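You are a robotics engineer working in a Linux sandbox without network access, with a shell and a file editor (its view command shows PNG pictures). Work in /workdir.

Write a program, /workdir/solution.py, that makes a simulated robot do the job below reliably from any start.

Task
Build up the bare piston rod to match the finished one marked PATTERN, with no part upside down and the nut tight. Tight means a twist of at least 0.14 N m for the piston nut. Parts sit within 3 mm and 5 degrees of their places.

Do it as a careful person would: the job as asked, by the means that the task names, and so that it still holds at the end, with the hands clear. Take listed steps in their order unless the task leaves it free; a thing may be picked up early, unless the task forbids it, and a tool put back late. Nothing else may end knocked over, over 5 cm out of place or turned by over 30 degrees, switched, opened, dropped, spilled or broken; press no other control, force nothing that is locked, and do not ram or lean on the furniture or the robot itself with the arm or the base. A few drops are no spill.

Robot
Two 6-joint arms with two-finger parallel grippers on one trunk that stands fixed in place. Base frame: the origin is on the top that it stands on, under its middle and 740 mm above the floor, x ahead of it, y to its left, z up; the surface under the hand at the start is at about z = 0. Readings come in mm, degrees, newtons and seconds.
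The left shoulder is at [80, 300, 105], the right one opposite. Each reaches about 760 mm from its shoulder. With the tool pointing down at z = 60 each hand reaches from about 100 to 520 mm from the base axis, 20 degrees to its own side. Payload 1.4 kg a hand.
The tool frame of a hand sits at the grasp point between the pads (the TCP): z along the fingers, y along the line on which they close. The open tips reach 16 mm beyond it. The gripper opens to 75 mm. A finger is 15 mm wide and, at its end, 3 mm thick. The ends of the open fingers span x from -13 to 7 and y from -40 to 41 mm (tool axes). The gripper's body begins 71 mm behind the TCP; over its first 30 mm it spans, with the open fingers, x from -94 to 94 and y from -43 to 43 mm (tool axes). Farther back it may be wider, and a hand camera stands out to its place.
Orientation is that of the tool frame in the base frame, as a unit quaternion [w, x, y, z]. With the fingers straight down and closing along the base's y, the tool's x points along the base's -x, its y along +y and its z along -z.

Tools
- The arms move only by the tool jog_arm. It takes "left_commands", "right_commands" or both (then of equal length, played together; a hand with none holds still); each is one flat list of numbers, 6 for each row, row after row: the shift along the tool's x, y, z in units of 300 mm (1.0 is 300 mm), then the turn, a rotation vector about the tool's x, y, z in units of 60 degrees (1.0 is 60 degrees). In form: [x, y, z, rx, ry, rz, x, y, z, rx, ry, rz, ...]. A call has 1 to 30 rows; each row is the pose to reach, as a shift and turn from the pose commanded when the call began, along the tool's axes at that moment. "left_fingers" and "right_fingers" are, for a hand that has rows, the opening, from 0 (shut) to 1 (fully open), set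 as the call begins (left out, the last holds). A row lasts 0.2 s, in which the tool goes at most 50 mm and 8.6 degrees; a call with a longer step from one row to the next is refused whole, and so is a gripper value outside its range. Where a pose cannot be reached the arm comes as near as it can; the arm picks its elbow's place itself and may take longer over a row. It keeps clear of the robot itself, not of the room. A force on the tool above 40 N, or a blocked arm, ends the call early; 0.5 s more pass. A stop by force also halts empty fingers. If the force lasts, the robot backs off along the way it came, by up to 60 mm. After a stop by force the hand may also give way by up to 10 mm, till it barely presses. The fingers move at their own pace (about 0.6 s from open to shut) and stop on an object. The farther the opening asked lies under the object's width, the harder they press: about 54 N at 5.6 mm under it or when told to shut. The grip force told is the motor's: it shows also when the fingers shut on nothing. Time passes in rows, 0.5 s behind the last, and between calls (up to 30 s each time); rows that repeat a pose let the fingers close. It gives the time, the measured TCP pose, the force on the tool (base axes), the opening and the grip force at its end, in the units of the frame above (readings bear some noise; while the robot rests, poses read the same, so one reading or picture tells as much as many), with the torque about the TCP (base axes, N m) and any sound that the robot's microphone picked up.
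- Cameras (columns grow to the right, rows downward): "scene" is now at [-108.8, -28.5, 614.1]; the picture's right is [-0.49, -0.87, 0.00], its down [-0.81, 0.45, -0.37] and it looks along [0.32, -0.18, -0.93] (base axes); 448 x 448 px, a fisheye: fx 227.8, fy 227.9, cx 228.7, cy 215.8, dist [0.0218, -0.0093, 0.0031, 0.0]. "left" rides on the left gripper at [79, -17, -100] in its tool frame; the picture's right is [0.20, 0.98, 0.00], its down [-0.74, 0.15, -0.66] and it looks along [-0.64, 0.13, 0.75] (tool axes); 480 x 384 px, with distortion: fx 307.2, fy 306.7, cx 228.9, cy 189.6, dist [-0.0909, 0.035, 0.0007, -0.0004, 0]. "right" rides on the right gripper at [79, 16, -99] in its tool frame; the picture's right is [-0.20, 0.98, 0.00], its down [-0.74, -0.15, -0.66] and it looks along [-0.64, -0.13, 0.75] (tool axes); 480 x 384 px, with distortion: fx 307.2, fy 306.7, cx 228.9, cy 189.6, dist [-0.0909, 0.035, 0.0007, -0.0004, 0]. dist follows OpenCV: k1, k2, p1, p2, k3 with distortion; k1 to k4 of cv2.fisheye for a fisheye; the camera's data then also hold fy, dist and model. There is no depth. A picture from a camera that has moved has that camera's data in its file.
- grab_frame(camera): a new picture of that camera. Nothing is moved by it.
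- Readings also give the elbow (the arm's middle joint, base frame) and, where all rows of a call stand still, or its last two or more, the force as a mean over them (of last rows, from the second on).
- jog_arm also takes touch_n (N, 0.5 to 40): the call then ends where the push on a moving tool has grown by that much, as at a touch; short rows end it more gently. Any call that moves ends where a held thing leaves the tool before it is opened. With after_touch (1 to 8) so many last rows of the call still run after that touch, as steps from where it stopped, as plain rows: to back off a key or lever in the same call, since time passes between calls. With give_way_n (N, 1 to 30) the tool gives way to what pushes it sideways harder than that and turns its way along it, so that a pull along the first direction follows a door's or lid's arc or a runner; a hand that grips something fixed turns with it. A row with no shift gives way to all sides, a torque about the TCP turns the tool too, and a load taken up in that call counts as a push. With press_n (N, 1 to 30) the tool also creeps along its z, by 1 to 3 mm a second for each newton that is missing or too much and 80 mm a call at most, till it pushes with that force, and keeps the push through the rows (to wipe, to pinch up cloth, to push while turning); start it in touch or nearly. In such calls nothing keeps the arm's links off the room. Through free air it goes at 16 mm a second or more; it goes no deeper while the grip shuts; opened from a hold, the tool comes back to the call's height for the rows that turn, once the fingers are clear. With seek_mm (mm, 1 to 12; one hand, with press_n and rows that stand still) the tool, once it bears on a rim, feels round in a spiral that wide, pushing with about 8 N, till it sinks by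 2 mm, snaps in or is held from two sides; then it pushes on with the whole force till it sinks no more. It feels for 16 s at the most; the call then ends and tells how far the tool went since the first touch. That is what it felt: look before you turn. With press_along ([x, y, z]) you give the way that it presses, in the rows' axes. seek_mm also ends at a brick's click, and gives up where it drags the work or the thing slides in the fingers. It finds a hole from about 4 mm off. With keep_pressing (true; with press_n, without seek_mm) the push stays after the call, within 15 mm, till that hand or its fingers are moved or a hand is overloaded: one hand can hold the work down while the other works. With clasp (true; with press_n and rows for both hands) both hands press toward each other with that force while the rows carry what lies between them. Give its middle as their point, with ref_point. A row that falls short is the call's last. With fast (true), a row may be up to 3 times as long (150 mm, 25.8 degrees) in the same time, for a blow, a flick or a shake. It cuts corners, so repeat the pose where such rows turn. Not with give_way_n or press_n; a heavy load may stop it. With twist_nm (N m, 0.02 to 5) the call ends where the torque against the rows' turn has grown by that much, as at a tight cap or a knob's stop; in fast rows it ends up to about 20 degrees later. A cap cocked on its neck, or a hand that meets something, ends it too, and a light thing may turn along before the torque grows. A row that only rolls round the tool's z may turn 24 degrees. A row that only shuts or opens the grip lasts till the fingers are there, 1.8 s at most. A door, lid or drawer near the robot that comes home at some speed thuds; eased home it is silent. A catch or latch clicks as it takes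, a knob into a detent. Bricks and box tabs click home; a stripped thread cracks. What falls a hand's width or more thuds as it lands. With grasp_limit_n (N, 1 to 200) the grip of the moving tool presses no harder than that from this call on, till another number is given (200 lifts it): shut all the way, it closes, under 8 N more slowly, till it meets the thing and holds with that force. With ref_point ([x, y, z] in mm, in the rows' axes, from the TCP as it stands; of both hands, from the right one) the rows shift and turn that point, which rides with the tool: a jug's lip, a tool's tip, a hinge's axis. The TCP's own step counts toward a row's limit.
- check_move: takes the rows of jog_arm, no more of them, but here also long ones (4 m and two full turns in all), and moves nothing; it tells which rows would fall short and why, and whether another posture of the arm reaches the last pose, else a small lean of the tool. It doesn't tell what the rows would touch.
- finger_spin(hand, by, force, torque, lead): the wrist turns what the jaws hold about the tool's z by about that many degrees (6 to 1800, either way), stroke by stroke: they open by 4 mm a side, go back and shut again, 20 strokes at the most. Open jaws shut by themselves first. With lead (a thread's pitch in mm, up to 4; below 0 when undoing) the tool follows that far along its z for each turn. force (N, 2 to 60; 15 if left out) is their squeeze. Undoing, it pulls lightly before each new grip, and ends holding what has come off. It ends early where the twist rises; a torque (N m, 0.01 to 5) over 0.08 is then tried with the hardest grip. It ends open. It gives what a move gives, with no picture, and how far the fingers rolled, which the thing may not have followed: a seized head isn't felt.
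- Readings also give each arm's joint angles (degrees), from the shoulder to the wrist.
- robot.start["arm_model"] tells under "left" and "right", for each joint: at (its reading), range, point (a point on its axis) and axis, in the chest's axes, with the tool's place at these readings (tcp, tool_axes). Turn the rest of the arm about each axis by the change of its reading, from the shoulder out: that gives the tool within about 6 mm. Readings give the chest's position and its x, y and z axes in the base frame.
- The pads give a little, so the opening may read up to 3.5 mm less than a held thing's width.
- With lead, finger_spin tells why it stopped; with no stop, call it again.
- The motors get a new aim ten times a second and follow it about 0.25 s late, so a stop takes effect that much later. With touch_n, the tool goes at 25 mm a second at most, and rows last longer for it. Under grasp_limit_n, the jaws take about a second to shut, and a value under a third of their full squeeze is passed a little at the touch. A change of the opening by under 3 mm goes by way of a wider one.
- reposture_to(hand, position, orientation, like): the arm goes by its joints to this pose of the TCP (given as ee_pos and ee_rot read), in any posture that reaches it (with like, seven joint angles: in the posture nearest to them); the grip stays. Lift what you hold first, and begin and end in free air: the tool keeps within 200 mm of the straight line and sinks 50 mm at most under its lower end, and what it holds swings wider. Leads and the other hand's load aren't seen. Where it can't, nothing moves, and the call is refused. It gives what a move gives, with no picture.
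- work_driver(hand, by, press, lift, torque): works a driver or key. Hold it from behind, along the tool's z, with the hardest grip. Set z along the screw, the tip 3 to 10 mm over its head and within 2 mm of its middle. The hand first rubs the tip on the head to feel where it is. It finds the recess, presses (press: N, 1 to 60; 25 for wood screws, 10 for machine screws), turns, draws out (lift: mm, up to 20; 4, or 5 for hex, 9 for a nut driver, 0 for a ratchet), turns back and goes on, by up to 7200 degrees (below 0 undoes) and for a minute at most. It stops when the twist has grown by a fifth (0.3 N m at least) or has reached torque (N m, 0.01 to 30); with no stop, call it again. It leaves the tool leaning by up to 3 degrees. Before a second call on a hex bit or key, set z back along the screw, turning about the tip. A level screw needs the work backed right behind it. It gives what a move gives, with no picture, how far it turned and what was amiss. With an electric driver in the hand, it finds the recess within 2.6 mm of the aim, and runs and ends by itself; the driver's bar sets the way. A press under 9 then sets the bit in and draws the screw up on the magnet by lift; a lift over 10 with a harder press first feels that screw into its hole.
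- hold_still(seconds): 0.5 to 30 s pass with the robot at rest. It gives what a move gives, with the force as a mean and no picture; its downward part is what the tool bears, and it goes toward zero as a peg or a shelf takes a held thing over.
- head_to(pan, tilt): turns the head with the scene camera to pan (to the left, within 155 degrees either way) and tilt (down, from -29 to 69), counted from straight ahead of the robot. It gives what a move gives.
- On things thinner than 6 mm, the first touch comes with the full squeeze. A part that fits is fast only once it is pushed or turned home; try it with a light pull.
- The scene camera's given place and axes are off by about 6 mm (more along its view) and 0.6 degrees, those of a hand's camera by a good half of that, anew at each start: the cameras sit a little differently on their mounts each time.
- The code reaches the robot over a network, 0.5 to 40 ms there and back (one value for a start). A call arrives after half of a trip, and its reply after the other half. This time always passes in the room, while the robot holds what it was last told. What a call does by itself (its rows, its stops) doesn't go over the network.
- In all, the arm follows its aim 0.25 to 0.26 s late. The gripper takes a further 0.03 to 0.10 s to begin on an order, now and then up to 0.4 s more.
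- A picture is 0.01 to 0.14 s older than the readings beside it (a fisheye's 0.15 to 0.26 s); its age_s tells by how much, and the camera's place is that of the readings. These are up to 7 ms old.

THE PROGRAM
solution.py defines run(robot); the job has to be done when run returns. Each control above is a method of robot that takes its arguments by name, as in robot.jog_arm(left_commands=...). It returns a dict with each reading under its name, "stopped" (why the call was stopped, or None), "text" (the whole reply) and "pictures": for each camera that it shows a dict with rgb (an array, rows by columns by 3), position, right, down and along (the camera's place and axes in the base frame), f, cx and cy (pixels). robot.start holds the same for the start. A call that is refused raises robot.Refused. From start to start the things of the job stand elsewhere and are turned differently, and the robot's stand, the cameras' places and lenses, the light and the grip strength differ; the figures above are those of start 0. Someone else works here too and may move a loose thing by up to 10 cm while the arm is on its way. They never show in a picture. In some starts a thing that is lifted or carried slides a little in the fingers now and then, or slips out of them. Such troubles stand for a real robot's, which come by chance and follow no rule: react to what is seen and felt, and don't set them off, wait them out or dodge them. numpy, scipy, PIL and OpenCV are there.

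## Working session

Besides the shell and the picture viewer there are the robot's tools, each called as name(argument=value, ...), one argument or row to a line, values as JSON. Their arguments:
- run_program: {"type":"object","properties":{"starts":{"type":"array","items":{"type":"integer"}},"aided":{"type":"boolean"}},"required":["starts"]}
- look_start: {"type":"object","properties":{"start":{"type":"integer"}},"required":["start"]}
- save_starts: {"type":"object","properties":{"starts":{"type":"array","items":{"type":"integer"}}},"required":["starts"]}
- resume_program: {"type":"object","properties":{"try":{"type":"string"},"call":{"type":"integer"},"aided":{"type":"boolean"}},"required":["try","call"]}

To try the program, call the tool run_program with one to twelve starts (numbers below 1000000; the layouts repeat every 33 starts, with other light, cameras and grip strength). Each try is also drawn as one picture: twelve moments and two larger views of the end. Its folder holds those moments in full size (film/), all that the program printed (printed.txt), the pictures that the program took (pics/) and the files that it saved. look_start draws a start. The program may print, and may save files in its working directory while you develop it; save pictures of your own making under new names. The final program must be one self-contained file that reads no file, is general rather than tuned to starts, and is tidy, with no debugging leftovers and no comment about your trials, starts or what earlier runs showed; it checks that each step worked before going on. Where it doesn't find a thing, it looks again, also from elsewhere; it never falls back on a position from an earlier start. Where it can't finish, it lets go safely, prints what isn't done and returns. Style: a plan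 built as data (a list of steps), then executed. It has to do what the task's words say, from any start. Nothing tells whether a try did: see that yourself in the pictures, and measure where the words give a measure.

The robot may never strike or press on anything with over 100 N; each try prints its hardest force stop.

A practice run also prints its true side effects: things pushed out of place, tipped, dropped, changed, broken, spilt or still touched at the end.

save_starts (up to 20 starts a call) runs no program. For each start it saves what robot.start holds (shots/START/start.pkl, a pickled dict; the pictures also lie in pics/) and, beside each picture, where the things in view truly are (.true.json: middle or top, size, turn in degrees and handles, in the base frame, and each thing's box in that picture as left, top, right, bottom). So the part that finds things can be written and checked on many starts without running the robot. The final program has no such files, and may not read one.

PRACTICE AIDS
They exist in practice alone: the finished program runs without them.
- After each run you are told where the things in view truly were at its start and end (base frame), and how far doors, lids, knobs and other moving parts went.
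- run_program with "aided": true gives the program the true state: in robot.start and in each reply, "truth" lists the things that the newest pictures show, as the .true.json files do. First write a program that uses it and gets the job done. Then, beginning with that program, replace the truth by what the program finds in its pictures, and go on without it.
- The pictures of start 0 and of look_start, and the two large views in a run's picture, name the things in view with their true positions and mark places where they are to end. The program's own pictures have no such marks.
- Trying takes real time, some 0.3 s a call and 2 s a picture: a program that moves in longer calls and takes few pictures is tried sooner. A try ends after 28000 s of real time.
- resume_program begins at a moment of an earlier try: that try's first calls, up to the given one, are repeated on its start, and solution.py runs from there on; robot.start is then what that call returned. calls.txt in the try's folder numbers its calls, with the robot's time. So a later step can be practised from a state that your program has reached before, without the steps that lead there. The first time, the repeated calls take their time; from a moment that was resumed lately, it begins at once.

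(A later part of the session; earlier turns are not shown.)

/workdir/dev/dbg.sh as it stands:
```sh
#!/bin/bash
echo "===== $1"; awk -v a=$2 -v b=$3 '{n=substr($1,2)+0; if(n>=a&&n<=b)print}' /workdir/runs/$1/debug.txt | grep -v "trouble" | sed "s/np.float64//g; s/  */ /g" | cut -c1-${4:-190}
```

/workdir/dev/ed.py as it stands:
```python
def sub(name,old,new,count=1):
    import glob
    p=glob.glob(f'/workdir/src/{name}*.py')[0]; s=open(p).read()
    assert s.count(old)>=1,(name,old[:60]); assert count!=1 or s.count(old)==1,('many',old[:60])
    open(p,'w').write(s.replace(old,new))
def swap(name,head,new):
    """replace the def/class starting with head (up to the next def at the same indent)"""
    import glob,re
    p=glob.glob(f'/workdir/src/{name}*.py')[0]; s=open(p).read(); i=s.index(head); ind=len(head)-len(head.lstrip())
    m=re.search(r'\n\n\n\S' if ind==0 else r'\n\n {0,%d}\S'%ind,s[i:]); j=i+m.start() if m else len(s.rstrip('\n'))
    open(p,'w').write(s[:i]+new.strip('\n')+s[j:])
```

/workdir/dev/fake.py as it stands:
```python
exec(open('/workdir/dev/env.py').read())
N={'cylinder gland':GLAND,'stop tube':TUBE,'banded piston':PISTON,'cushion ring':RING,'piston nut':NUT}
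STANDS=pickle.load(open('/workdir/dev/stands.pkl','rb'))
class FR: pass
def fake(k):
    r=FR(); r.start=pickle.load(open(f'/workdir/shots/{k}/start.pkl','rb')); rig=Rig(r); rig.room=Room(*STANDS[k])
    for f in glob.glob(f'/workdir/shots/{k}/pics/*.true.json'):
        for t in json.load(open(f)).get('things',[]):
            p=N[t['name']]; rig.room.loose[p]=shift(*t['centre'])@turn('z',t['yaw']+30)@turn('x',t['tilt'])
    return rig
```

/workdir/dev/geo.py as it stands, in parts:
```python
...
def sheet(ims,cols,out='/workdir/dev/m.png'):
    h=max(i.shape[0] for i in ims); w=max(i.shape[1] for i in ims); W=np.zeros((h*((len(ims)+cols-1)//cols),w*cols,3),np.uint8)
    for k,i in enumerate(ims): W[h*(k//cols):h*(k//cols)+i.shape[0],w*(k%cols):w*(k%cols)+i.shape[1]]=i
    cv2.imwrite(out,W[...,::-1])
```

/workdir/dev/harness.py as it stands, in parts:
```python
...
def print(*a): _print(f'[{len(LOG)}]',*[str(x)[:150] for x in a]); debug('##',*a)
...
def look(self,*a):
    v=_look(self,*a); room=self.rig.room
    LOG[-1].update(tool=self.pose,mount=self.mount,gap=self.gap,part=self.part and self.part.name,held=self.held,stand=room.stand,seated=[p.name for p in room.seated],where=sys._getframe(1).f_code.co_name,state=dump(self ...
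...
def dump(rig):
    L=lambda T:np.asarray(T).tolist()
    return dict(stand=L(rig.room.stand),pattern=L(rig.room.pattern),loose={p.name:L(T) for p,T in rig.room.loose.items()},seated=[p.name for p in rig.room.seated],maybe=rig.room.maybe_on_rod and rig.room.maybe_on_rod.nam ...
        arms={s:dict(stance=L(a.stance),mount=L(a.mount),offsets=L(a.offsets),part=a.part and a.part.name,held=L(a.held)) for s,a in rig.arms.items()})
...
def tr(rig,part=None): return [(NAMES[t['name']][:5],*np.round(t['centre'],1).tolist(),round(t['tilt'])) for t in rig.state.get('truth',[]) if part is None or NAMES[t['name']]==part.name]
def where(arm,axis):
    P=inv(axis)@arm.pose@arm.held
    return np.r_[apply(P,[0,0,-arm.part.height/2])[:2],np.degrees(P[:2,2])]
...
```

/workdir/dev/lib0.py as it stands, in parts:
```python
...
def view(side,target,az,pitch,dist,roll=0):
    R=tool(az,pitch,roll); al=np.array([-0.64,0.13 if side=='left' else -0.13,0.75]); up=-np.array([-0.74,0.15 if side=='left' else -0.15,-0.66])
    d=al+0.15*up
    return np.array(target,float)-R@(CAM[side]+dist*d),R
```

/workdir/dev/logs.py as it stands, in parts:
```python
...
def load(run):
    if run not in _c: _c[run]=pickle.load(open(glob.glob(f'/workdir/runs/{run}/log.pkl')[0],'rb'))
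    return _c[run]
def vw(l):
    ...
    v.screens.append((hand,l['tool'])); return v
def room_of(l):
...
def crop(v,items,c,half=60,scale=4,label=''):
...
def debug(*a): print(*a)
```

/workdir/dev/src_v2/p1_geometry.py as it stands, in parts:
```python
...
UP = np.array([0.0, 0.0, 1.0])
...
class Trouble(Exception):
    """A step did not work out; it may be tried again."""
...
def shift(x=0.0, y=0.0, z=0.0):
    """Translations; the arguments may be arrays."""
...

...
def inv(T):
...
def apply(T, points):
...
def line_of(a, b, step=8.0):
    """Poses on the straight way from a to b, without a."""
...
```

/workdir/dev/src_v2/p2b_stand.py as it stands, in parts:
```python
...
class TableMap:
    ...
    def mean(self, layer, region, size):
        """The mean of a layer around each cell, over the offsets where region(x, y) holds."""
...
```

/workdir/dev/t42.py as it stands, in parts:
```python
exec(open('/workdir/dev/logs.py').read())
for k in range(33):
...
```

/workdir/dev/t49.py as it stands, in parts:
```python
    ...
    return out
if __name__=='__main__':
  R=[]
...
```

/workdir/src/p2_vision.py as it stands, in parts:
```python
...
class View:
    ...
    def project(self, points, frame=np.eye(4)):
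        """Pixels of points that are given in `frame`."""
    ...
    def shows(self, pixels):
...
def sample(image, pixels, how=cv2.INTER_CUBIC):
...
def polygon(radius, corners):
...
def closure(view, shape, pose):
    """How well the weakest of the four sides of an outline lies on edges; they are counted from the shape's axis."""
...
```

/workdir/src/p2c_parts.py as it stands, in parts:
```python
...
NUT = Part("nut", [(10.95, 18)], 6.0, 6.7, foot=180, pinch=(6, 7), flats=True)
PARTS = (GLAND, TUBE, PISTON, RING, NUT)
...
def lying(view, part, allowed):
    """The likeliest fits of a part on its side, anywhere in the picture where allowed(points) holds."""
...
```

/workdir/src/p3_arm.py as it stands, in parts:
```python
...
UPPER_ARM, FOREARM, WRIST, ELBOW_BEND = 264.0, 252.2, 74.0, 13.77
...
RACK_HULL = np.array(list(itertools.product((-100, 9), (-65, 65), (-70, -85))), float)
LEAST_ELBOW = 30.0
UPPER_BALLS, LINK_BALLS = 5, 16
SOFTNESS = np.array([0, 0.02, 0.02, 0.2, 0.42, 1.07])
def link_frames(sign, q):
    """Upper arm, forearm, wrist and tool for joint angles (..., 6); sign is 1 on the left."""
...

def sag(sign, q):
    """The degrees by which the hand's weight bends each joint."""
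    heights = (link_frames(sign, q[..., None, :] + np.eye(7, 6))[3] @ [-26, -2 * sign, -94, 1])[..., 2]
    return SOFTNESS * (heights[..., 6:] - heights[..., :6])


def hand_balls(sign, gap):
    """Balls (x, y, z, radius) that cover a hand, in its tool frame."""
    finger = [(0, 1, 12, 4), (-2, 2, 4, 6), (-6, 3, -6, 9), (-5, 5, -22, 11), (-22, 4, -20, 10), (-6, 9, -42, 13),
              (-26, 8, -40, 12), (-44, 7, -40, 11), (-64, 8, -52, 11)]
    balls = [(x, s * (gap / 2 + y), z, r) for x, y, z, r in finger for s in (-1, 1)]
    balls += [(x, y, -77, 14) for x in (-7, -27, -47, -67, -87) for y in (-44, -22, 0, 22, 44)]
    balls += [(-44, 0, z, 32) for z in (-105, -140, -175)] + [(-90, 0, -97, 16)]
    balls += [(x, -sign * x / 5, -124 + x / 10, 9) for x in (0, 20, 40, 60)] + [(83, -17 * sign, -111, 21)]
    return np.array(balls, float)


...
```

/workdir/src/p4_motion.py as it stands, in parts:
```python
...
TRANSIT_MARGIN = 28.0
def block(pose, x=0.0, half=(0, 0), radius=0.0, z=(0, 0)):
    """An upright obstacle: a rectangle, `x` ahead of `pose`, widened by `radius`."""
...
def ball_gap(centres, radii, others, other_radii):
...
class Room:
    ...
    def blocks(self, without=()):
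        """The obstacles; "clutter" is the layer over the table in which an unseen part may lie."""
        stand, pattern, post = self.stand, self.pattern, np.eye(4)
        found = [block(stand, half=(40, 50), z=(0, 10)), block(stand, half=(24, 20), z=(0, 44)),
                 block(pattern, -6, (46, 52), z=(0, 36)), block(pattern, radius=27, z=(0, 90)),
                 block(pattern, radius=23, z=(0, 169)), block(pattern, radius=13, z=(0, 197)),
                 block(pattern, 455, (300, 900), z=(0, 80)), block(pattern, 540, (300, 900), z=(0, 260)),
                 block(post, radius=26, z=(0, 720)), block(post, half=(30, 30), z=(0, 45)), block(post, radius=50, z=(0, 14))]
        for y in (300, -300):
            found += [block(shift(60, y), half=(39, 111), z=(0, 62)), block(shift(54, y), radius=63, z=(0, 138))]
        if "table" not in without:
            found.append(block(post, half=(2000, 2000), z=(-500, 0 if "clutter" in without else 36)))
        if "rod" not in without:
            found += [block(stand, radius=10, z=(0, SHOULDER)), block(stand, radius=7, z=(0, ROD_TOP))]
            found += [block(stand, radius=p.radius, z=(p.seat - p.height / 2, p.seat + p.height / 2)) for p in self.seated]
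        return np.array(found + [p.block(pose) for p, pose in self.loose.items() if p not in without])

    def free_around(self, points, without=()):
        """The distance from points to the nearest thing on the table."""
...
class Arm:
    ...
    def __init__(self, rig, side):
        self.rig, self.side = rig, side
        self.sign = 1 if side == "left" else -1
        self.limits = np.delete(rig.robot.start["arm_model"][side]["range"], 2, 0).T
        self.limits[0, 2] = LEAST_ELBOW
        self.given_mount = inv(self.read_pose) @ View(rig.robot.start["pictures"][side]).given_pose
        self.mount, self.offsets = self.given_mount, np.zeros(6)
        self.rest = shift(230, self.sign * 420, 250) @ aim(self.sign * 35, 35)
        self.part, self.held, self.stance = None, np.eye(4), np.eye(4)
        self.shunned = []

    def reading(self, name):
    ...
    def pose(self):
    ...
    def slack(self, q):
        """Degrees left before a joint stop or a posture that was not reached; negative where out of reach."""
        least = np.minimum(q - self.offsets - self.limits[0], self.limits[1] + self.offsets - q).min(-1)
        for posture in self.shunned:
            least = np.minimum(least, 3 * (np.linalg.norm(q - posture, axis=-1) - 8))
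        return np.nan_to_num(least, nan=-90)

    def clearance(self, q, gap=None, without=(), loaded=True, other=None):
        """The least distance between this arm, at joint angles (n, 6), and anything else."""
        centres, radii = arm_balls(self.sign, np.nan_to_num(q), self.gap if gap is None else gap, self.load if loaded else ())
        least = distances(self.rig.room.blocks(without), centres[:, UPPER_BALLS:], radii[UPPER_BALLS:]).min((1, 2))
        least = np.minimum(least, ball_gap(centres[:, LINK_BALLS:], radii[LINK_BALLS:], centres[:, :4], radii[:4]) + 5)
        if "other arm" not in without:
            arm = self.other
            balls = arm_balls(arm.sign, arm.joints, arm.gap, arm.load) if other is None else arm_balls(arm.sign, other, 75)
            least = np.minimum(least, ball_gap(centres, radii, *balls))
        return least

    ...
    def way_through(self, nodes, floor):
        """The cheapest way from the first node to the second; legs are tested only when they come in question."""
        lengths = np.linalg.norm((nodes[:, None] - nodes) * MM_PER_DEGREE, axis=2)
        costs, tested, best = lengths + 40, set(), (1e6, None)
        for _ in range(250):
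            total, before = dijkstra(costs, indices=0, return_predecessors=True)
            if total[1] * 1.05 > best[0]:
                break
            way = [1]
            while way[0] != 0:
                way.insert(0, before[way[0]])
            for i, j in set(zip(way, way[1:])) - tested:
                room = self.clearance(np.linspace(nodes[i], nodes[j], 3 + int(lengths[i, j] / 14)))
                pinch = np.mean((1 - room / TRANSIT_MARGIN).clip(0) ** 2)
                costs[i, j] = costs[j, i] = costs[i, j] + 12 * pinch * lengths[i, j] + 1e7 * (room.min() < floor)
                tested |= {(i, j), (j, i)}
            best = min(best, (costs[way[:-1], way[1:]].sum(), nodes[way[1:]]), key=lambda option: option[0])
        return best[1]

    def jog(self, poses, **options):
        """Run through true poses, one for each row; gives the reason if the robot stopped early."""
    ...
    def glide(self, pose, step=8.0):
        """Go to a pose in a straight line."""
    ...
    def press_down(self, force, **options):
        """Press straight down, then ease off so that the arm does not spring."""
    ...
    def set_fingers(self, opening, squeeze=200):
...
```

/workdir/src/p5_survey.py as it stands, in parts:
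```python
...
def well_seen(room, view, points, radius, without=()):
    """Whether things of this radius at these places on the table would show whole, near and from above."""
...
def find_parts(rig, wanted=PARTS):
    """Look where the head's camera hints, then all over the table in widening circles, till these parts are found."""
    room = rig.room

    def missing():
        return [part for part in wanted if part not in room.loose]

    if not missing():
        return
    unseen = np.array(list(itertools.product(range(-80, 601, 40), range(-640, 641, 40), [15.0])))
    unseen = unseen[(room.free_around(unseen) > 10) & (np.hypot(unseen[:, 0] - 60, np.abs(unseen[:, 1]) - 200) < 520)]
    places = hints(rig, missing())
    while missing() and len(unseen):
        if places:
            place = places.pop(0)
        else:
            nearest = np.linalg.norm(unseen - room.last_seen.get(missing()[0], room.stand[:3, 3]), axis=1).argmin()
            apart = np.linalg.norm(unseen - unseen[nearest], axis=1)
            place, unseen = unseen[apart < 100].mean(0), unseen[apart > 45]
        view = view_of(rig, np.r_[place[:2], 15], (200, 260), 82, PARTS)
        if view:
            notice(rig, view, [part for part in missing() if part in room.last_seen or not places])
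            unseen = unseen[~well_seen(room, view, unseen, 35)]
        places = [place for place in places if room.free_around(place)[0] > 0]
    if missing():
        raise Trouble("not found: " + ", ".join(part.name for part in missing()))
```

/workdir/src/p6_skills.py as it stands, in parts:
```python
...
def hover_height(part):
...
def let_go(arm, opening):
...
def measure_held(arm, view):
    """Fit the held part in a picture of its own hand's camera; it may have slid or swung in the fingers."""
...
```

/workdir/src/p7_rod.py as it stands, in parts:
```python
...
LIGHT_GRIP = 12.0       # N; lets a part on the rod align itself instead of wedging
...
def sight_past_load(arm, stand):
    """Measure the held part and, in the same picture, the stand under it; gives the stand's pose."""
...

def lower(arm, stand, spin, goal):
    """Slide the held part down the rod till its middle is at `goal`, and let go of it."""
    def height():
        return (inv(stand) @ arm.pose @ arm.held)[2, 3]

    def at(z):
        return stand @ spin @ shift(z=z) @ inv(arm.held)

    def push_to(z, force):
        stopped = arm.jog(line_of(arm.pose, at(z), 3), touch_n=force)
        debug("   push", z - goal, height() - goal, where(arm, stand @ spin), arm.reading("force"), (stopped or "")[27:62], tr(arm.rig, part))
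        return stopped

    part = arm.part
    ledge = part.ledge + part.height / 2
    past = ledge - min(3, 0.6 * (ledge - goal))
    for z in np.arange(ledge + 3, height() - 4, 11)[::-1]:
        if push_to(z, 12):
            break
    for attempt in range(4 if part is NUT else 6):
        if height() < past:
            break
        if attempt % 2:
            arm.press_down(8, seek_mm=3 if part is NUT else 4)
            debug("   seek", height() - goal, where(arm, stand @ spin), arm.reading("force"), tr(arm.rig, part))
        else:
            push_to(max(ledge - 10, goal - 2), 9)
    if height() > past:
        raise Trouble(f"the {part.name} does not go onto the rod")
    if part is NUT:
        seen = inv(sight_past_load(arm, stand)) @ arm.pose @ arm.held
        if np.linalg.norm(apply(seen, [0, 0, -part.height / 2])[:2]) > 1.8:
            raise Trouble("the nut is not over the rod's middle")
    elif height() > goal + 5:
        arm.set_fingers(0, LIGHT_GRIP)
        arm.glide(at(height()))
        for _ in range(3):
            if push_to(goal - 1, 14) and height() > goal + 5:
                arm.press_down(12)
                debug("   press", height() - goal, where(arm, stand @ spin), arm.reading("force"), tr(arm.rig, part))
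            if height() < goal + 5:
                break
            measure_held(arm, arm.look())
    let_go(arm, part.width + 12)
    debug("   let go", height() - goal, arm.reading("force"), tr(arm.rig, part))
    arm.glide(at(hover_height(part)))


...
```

```bash
cd /workdir && cp -r src dev/src_v3 && cat > /tmp/e1.py <<'EOF'
import sys; sys.path.insert(0,'/workdir/dev')
from ed import *
# --- 2. table check for everything but the finger tips
sub('p3','UPPER_BALLS, LINK_BALLS = 5, 16','UPPER_BALLS, LINK_BALLS, BULKY_BALLS = 5, 16, 60')
swap('p3','def hand_balls(','''
def hand_balls(sign, gap):
    """Balls (x, y, z, radius) that cover a hand, in its tool frame; those of the fingers' ends come last."""
    balls = [(x, y, -77, 14) for x in (-7, -27, -47, -67, -87) for y in (-44, -22, 0, 22, 44)]
    balls += [(-44, 0, z, 32) for z in (-105, -140, -175)] + [(-90, 0, -97, 16)]
    balls += [(x, -sign * x / 5, -124 + x / 10, 9) for x in (0, 20, 40, 60)] + [(83, -17 * sign, -111, 21)]
    finger = [(-64, 8, -52, 11), (-44, 7, -40, 11), (-26, 8, -40, 12), (-6, 9, -42, 13), (-22, 4, -20, 10),
              (-5, 5, -22, 11), (-6, 3, -6, 9), (-2, 2, 4, 6), (0, 1, 12, 4)]
    return np.array(balls + [(x, s * (gap / 2 + y), z, r) for x, y, z, r in finger for s in (-1, 1)], float)
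''')
sub('p4','''        least = np.minimum(least, ball_gap(centres[:, LINK_BALLS:]''','''        least = np.minimum(least, (centres[..., 2] - radii)[:, UPPER_BALLS:BULKY_BALLS].min(1))
        least = np.minimum(least, ball_gap(centres[:, LINK_BALLS:]''')
# --- 3. planner limits
sub('p3','LEAST_ELBOW = 30.0\n','BASE_RANGE, LEAST_ELBOW, LEAST_REACH = (-80.0, 95.0), 30.0, 50.0\n')
sub('p4','        self.limits[0, 2] = LEAST_ELBOW\n','        self.limits[:, 0], self.limits[0, 2] = BASE_RANGE, LEAST_ELBOW\n')
sub('p3','def sag(sign, q):','''def wrist_reach(q):
    """How far the wrist stands out from the axis of the first joint."""
    slopes = np.radians(np.cumsum(q[..., 1:4], -1) - [0, ELBOW_BEND, 0])
    return 20 + np.sin(slopes) @ [UPPER_ARM, FOREARM, WRIST]


def sag(sign, q):''')
sub('p4','''        for posture in self.shunned:''','''        least = np.minimum(least, (wrist_reach(q) - LEAST_REACH) / 4)
        for posture in self.shunned:''')
sub('p4','''                room = self.clearance(np.linspace(nodes[i], nodes[j], 3 + int(lengths[i, j] / 14)))
                pinch = np.mean((1 - room / TRANSIT_MARGIN).clip(0) ** 2)
                costs[i, j] = costs[j, i] = costs[i, j] + 12 * pinch * lengths[i, j] + 1e7 * (room.min() < floor)
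''','''                leg = np.linspace(nodes[i], nodes[j], 3 + int(lengths[i, j] / 14))
                room = self.clearance(leg)
                pinch = np.mean((1 - room / TRANSIT_MARGIN).clip(0) ** 2)
                barred = room.min() < floor or wrist_reach(leg).min() < min(*wrist_reach(leg[[0, -1]]), LEAST_REACH)
                costs[i, j] = costs[j, i] = costs[i, j] + 12 * pinch * lengths[i, j] + 1e7 * barred
''')
sub('p4','block(post, radius=26, z=(0, 720))','block(post, radius=45, z=(0, 720))')
sub('p5','range(-80, 601, 40)','range(40, 601, 40)')
# --- 1. nut
swap('p7','def lower(','''
def lower(arm, stand, spin, goal):
    """Slide the held part down the rod till its middle is at `goal`, let go of it and rise again."""
    def height():
        return (inv(stand) @ arm.pose @ arm.held)[2, 3]

    def at(z):
        return stand @ spin @ shift(z=z) @ inv(arm.held)

    def push_to(z, force):
        stopped = arm.jog(line_of(arm.pose, at(z), 3), touch_n=force)
        debug("   push", z - goal, height() - goal, where(arm, stand @ spin), arm.reading("force"), (stopped or "")[27:62], tr(arm.rig, part))
        return stopped

    def meets_thread():
        push_to(goal - 2, 9)
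        seen = inv(sight_past_load(arm, stand)) @ arm.pose @ arm.held
        debug("   nut at", height() - goal, apply(seen, [0, 0, -part.height / 2]))
        return height() < goal + 3 and np.linalg.norm(apply(seen, [0, 0, -part.height / 2])[:2]) < 1.4

    def passes_ledge():
        for attempt in range(6):
            if height() < past:
                break
            if attempt % 2:
                arm.press_down(8, seek_mm=4)
                debug("   seek", height() - goal, where(arm, stand @ spin), arm.reading("force"), tr(arm.rig, part))
            else:
                push_to(max(ledge - 10, goal - 2), 9)
        return height() < past

    def push_home():
        arm.set_fingers(0, LIGHT_GRIP)
        arm.glide(at(height()))
        for _ in range(3):
            if push_to(goal - 1, 14) and height() > goal + 5:
                arm.press_down(12)
                debug("   press", height() - goal, where(arm, stand @ spin), arm.reading("force"), tr(arm.rig, part))
            if height() < goal + 5:
                break
            measure_held(arm, arm.look())

    part = arm.part
    ledge = part.ledge + part.height / 2
    past = ledge - min(3, 0.6 * (ledge - goal))
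    for z in np.arange(ledge + 3, height() - 4, 11)[::-1]:
        if push_to(z, 12):
            break
    if meets_thread() if part is NUT else passes_ledge():
        if height() > goal + 5:
            push_home()
        let_go(arm, part.width + 12)
        debug("   let go", height() - goal, arm.reading("force"), tr(arm.rig, part))
    arm.glide(at(hover_height(part)))
    if arm.part:
        raise Trouble(f"the {part.name} does not go onto the rod")
''')
EOF
python /tmp/e1.py && sed -i "s/^def tr(rig,part=None).*/def tr(rig,part=None): return [(NAMES[t['name']][:5],*np.round(t['centre'],1).tolist(),round(t['tilt'])) for t in rig.state.get('truth',[]) if t['name'] in NAMES and (part is None or NAMES[t['name']]==part.name)]/" dev/harness.py && sed -i "s/^N={/N={'stage chamber':None,/" dev/fake.py && python - <<'EOF'
exec(open('/workdir/dev/logs.py').read())
b=hand_balls(1,50); print(len(b), b[60-16-1], b[60-16])
q=np.array([10,20,70,50,90,0.]); print(wrist_reach(q), np.linalg.norm(link_frames(1,q)[2][:2,3]-[60,300]))
EOF
cat dev/t42.py; grep -h -A1 "again" runs/018_*/debug.txt | grep -B1 -A1 nut | head -0; dev/dbg.sh 018_start48 268 404 200
```

```text
52 [-22.  29. -20.  10.] [ -5. -30. -22.  11.]
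402.81113150083866 402.81113150083866
exec(open('/workdir/dev/logs.py').read())
for k in range(33):
    rig=fake(k); out=[]
    g=[[round(rod_reach(a,GLAND,grip_on(0,p,(12,3))).max(),1) for p in(-44,-50,-56)] for a in rig.arms.values()]
    ly=[round(max(rod_reach(a,p,grip_on(0,pt,p.pinch)).max() for a in rig.arms.values())) for p in(GLAND,NUT) for pt in(-50,-64)]
    for p in rig.room.loose:
        c=choose_grasp(rig,p); out.append(f'{c.rating:.0f}{"" if c.for_rod or p is GLAND else "!"}')
    print(k,np.array(g).tolist(),ly,*out)
===== 018_start48
[269] seen again 0.69 [-0.2 1. -1.6] [0.7, -0.5, -0.1]
[271] seen again 0.81 [-0.4 0.5 -0.9] [-1.6, 0.9, 0.6]
[274] in hand nut 47.17 47.17 [-0.4 -0.4 -0.4] 0.1 18.2 [('nut', 249.0, -255.0, 78.0, 0)]
[278] ## lay: the right hand fell short by 7 mm
[282] ## lay: the right hand fell short by 7 mm
[286] ## lay: the right hand fell short by 7 mm
[290] ## lay: the right hand fell short by 9 mm
[291] ## put the nut on the rod: the right arm was stopped on its way: stopped in row 9 (right hand): the held thing left the tool; the commanded pose is now the measured one
[298] lying nut 0.0 [ 377.3 -156.3 9.4]
[302] lying nut 0.0 [ 381.8 -311.5 9.4]
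[304] lying nut 0.0 [ 384.5 -315.2 9.5]
[307] lying nut 0.28 [178.8 198.6 9.9]
[310] lying nut 0.32 [186.3 201. 9.8]
[310] pick nut right 17.33 -57 [186.3 201. 9.8] [0.6 0.8 0. ]
[312] still there nut 0.46 1.0 [3. 8. 1.3]
[316] seen again 0.44 [ 1. -1.7 2.9] [-0.3, 1.7, 0.1]
[318] ## put the nut on the rod: the right hand fell short by 6 mm
[319] pick nut right 17.3 -64 [189.3 209. 11.1] [0.6 0.8 0. ]
[322] still there nut 0.47 1.0 [-0.2 -1.4 0.6]
[325] seen again 0.49 [-0.1 -1.4 1.8] [0.0, 0.2, 0.2]
[327] ## put the nut on the rod: the right hand fell short by 5 mm
[328] pick nut right 15.16 -50 [189.1 207.7 11.7] [0.5 0.8 0. ]
[331] still there nut 0.53 1.0 [2.6 2.4 1.1]
[334] seen again 0.49 [ 0.2 -0.9 0.4] [-0.7, -1.3, 0.2]
[335] ## put the nut on the rod: the right hand fell short by 7 mm
[336] pick nut left 18.55 -105 [191.7 210.1 12.8] [0.5 0.8 0. ]
[340] still there nut 0.44 1.0 [-10.6 -10.1 1.5]
[340] lying nut 0.33 [179.4 198.5 10.8]
[344] seen again 0.74 [-0.9 -1.9 4. ] [-0.2, 0.5, 1.2]
[349] seen again 0.46 [0.5 0.9 0.2] [0.3, -0.2, -1.0]
[351] ## put the nut on the rod: the left arm was stopped: stopped in row 11 (left hand): the held thing left the tool; the commanded pose is now the measured one
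[358] lying nut 0.0 [ 412.2 -104.7 9.5]
[362] lying nut 0.0 [ 375.6 -330.1 9.5]
[365] lying nut 0.38 [182.7 230.5 10.3]
[365] pick nut right 18.53 -64 [182.7 230.5 10.3] [ 0.3 1. -0. ]
[368] still there nut 0.57 1.0 [9.3 8.2 0.9]
[371] seen again 0.54 [-0.8 0.2 2.6] [-0.8, 0.9, -0.2]
[373] ## put the nut on the rod: the right hand fell short by 6 mm
[374] pick nut right 18.84 -57 [192. 238.7 11.2] [ 0.3 1. -0. ]
[377] still there nut 0.53 1.0 [-2.3 3.1 1. ]
[381] seen again 0.46 [ 1.3 -3.3 2. ] [0.0, -2.5, 0.5]
[383] ## put the nut on the rod: the right hand fell short by 7 mm
[384] pick nut right 18.33 -50 [189.7 241.8 12.3] [ 0.2 1. -0. ]
[387] still there nut 0.59 1.0 [-0. -0.9 1. ]
[390] seen again 0.52 [-0.6 -1.7 0.3] [0.4, -0.7, 0.2]
[391] ## put the nut on the rod: the right hand fell short by 8 mm
[392] pick nut left 3.51 -64 [189.7 240.9 13.2] [ 0.3 1. -0. ]
[396] still there nut 0.66 1.0 [-6.9 -8.1 -2.1]
[399] seen again 0.74 [ 0.2 -1.3 -1.8] [-0.8, 0.2, -1.3]
[401] seen again 0.74 [ 0. -0.8 0.3] [0.1, 0.7, 0.6]
[404] ## put the nut on the rod: the nut has left the fingers
```

```bash
cd /workdir && cat > dev/t54.py <<'EOF'
exec(open('/workdir/dev/logs.py').read())
D=pickle.load(open('/workdir/dev/lying.pkl','rb'))
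import collections; print(collections.Counter((t['name'],d['run'][4:]) for d in D for t in d['lying']))
print([t for d in D for t in d['lying']][0])
ims=[]
for name,n in (('banded piston',12),('cylinder gland',6),('stop tube',6),('cushion ring',6),('piston nut',6)):
    E=[(d,t) for d in D for t in d['lying'] if t['name']==name and vw(d).shows(vw(d).project(t['centre']))]
    for k in sorted(set(np.linspace(0,len(E)-1,n).astype(int))) if E else ():
        d,t=E[k]; v=vw(d); ims.append(crop(v,[],v.project(t['centre']),60,2,f"{d['run'][-2:]}:{d['i']+1}"))
sheet(ims,6)
EOF
python dev/t54.py
```

```text
Counter({('banded piston', 'start58'): 123, ('cylinder gland', 'start36'): 63, ('piston nut', 'start48'): 60, ('banded piston', 'start57'): 23, ('banded piston', 'start62'): 22, ('piston nut', 'start51'): 12, ('cylinder gland', 'start56'): 7, ('stop tube', 'start64'): 7, ('piston nut', 'start53'): 5, ('stop tube', 'start57'): 4, ('piston nut', 'start61'): 3, ('stop tube', 'start48'): 2, ('cushion ring', 'start48'): 2, ('stop tube', 'start53'): 2, ('stop tube', 'start55'): 2, ('piston nut', 'start55'): 2, ('cushion ring', 'start61'): 2, ('cushion ring', 'start64'): 2, ('stop tube', 'start58'): 1})
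{'name': 'cylinder gland', 'centre': [335.0, 250.0, 26.0], 'size': [54.0, 54.0, 36.0], 'yaw': -93.0, 'tilt': 101, 'foot_top_z': [-15.0, 66.0]}
```

View /workdir/dev/m.png

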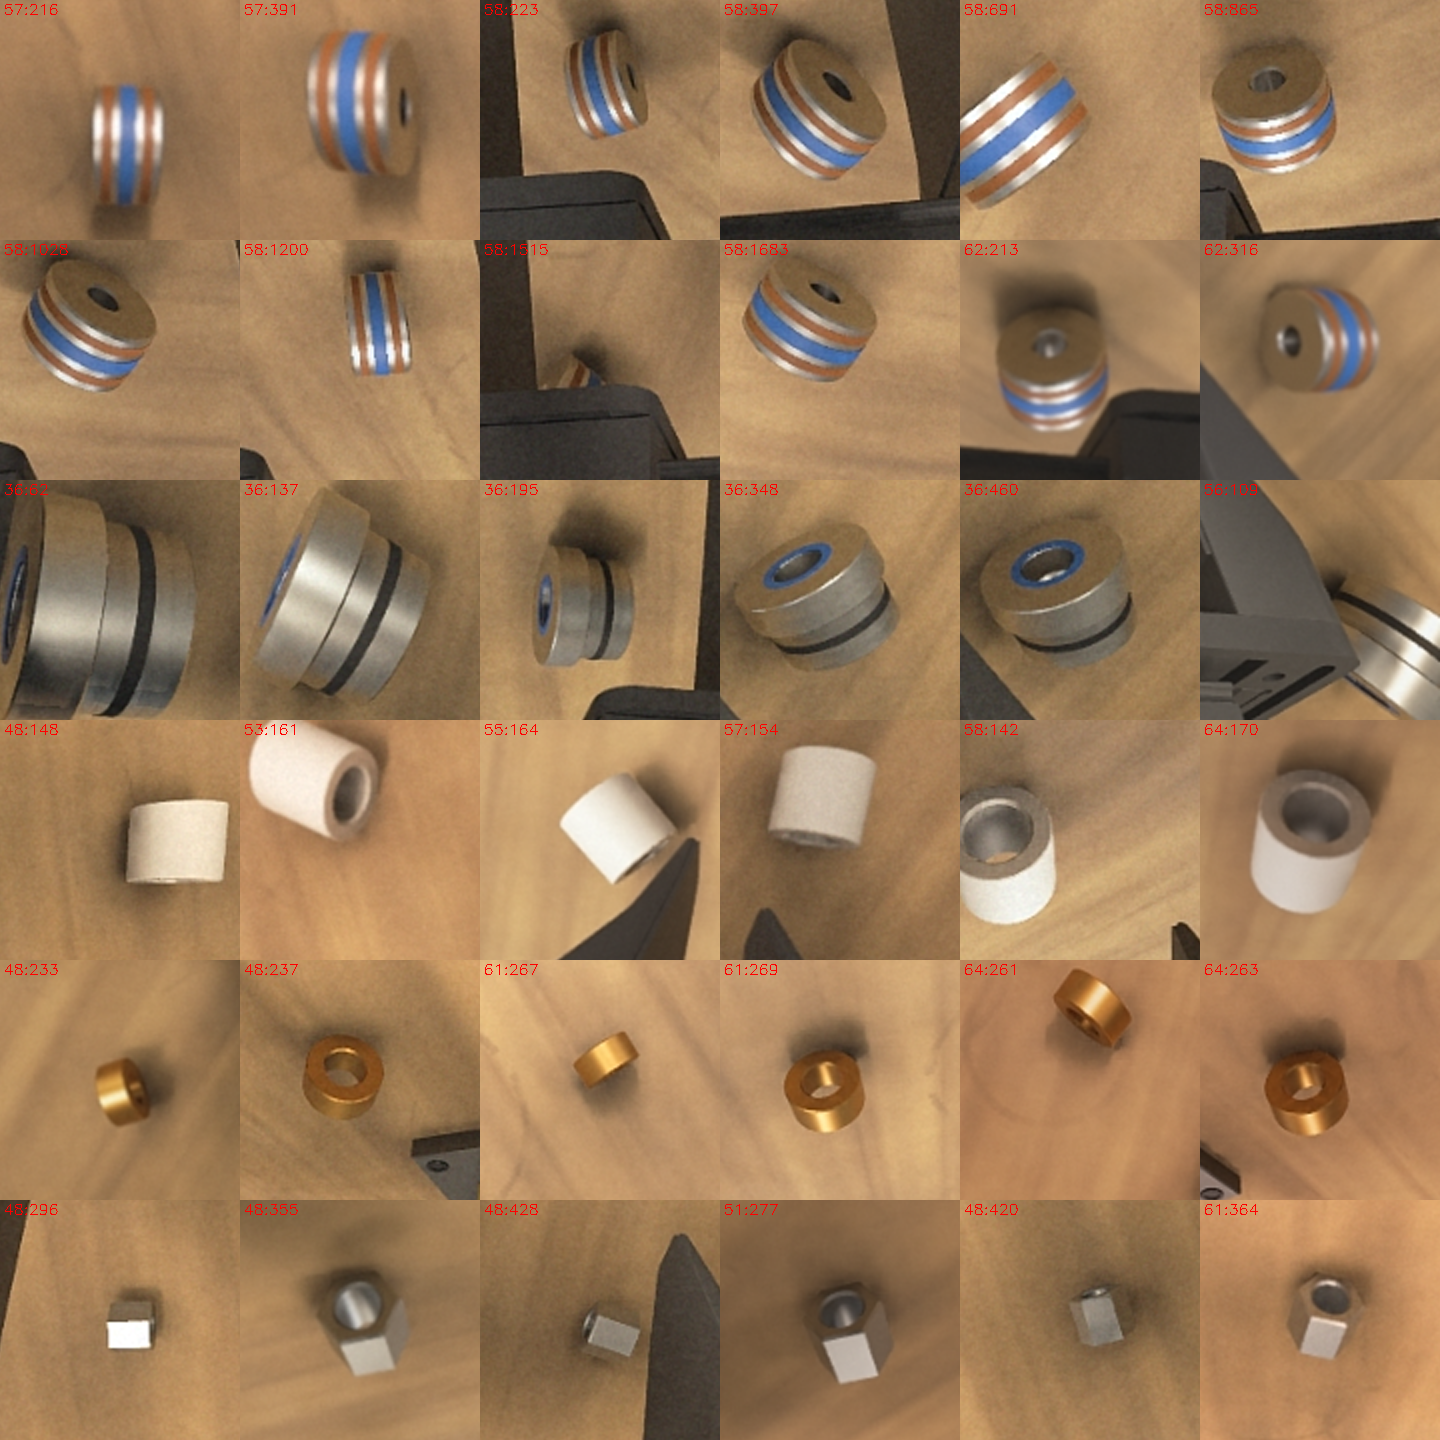

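```bash
cd /workdir && cat > dev/t55.py <<'EOF'
exec(open('/workdir/dev/logs.py').read())
import multiprocessing as mp, collections
D=pickle.load(open('/workdir/dev/lying.pkl','rb'))
def tint(view,part,pose):
    """colour on the top of the barrel against the table around"""
    top=apply(pose,np.outer(np.linspace(-.3,.3,7)*part.height,UP))+UP*(pose[2,3]-1)
    around=pose[:3,3]*[1,1,0]+np.c_[polygon(1.5*part.radius+10,16),np.zeros(16)]
    f=lambda p:np.log(sample(view.rgb,view.project(p)[None])[0].astype(float)+8)
    a,b=f(top),f(around); b=np.median(b,0); d=a-b
    return np.r_[np.mean(np.abs(d[:,0]-d[:,2])),np.mean(d[:,0]-d[:,2]),np.mean(d),b[0]-b[2]]
def job(k):
    d=D[k]; v=vw(d); room=room_of(d); out=[]
    for part in PARTS:
        ts=[t for t in d['lying'] if N[t['name']] is part]
        if not ts and (k+PARTS.index(part))%4: continue
        def allowed(point): return room.free_around(point,(part,))[0]>part.height/2 and well_seen(room,v,point,.7*part.radius,(part,))[0]
        pos=bool(ts) and allowed(np.array(ts[0]['centre']))
        t0=time.time(); fits=lying(v,part,allowed); dt=time.time()-t0
        rows=[]
        for f in fits:
            err=np.linalg.norm((f.pose[:3,3]-ts[0]['centre'])[:2]) if ts else 999
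            near=min([np.linalg.norm((f.pose[:3,3]-t['centre'])[:2]) for t in d['truth']]+[999])
            rows.append(dict(err=err,near=near,q=f.quality,c=closure(v,part.shape,f.pose),sup=f.support,tint=tint(v,part,f.pose),pose=f.pose,seen=f.seen))
        out.append(dict(k=k,part=part.name,pos=pos,has=bool(ts),rows=rows,dt=dt,t=ts and ts[0]))
    return out
if __name__=='__main__':
    cnt=collections.Counter(); K=[]
    for k,d in enumerate(D):
        key=(d['run'],tuple(t['name'] for t in d['lying'])); cnt[key]+=1
        if cnt[key]<=20 or cnt[key]%3==0: K.append(k)
    print(len(K))
    with mp.Pool(2) as p: R=sum(p.map(job,K,4),[])
    pickle.dump(R,open('/workdir/dev/lying_fits.pkl','wb')); print(np.mean([r['dt'] for r in R]))
EOF
OMP_NUM_THREADS=1 OPENBLAS_NUM_THREADS=1 timeout 570 python dev/t55.py
```

```text
304
1.5672439259590862
```

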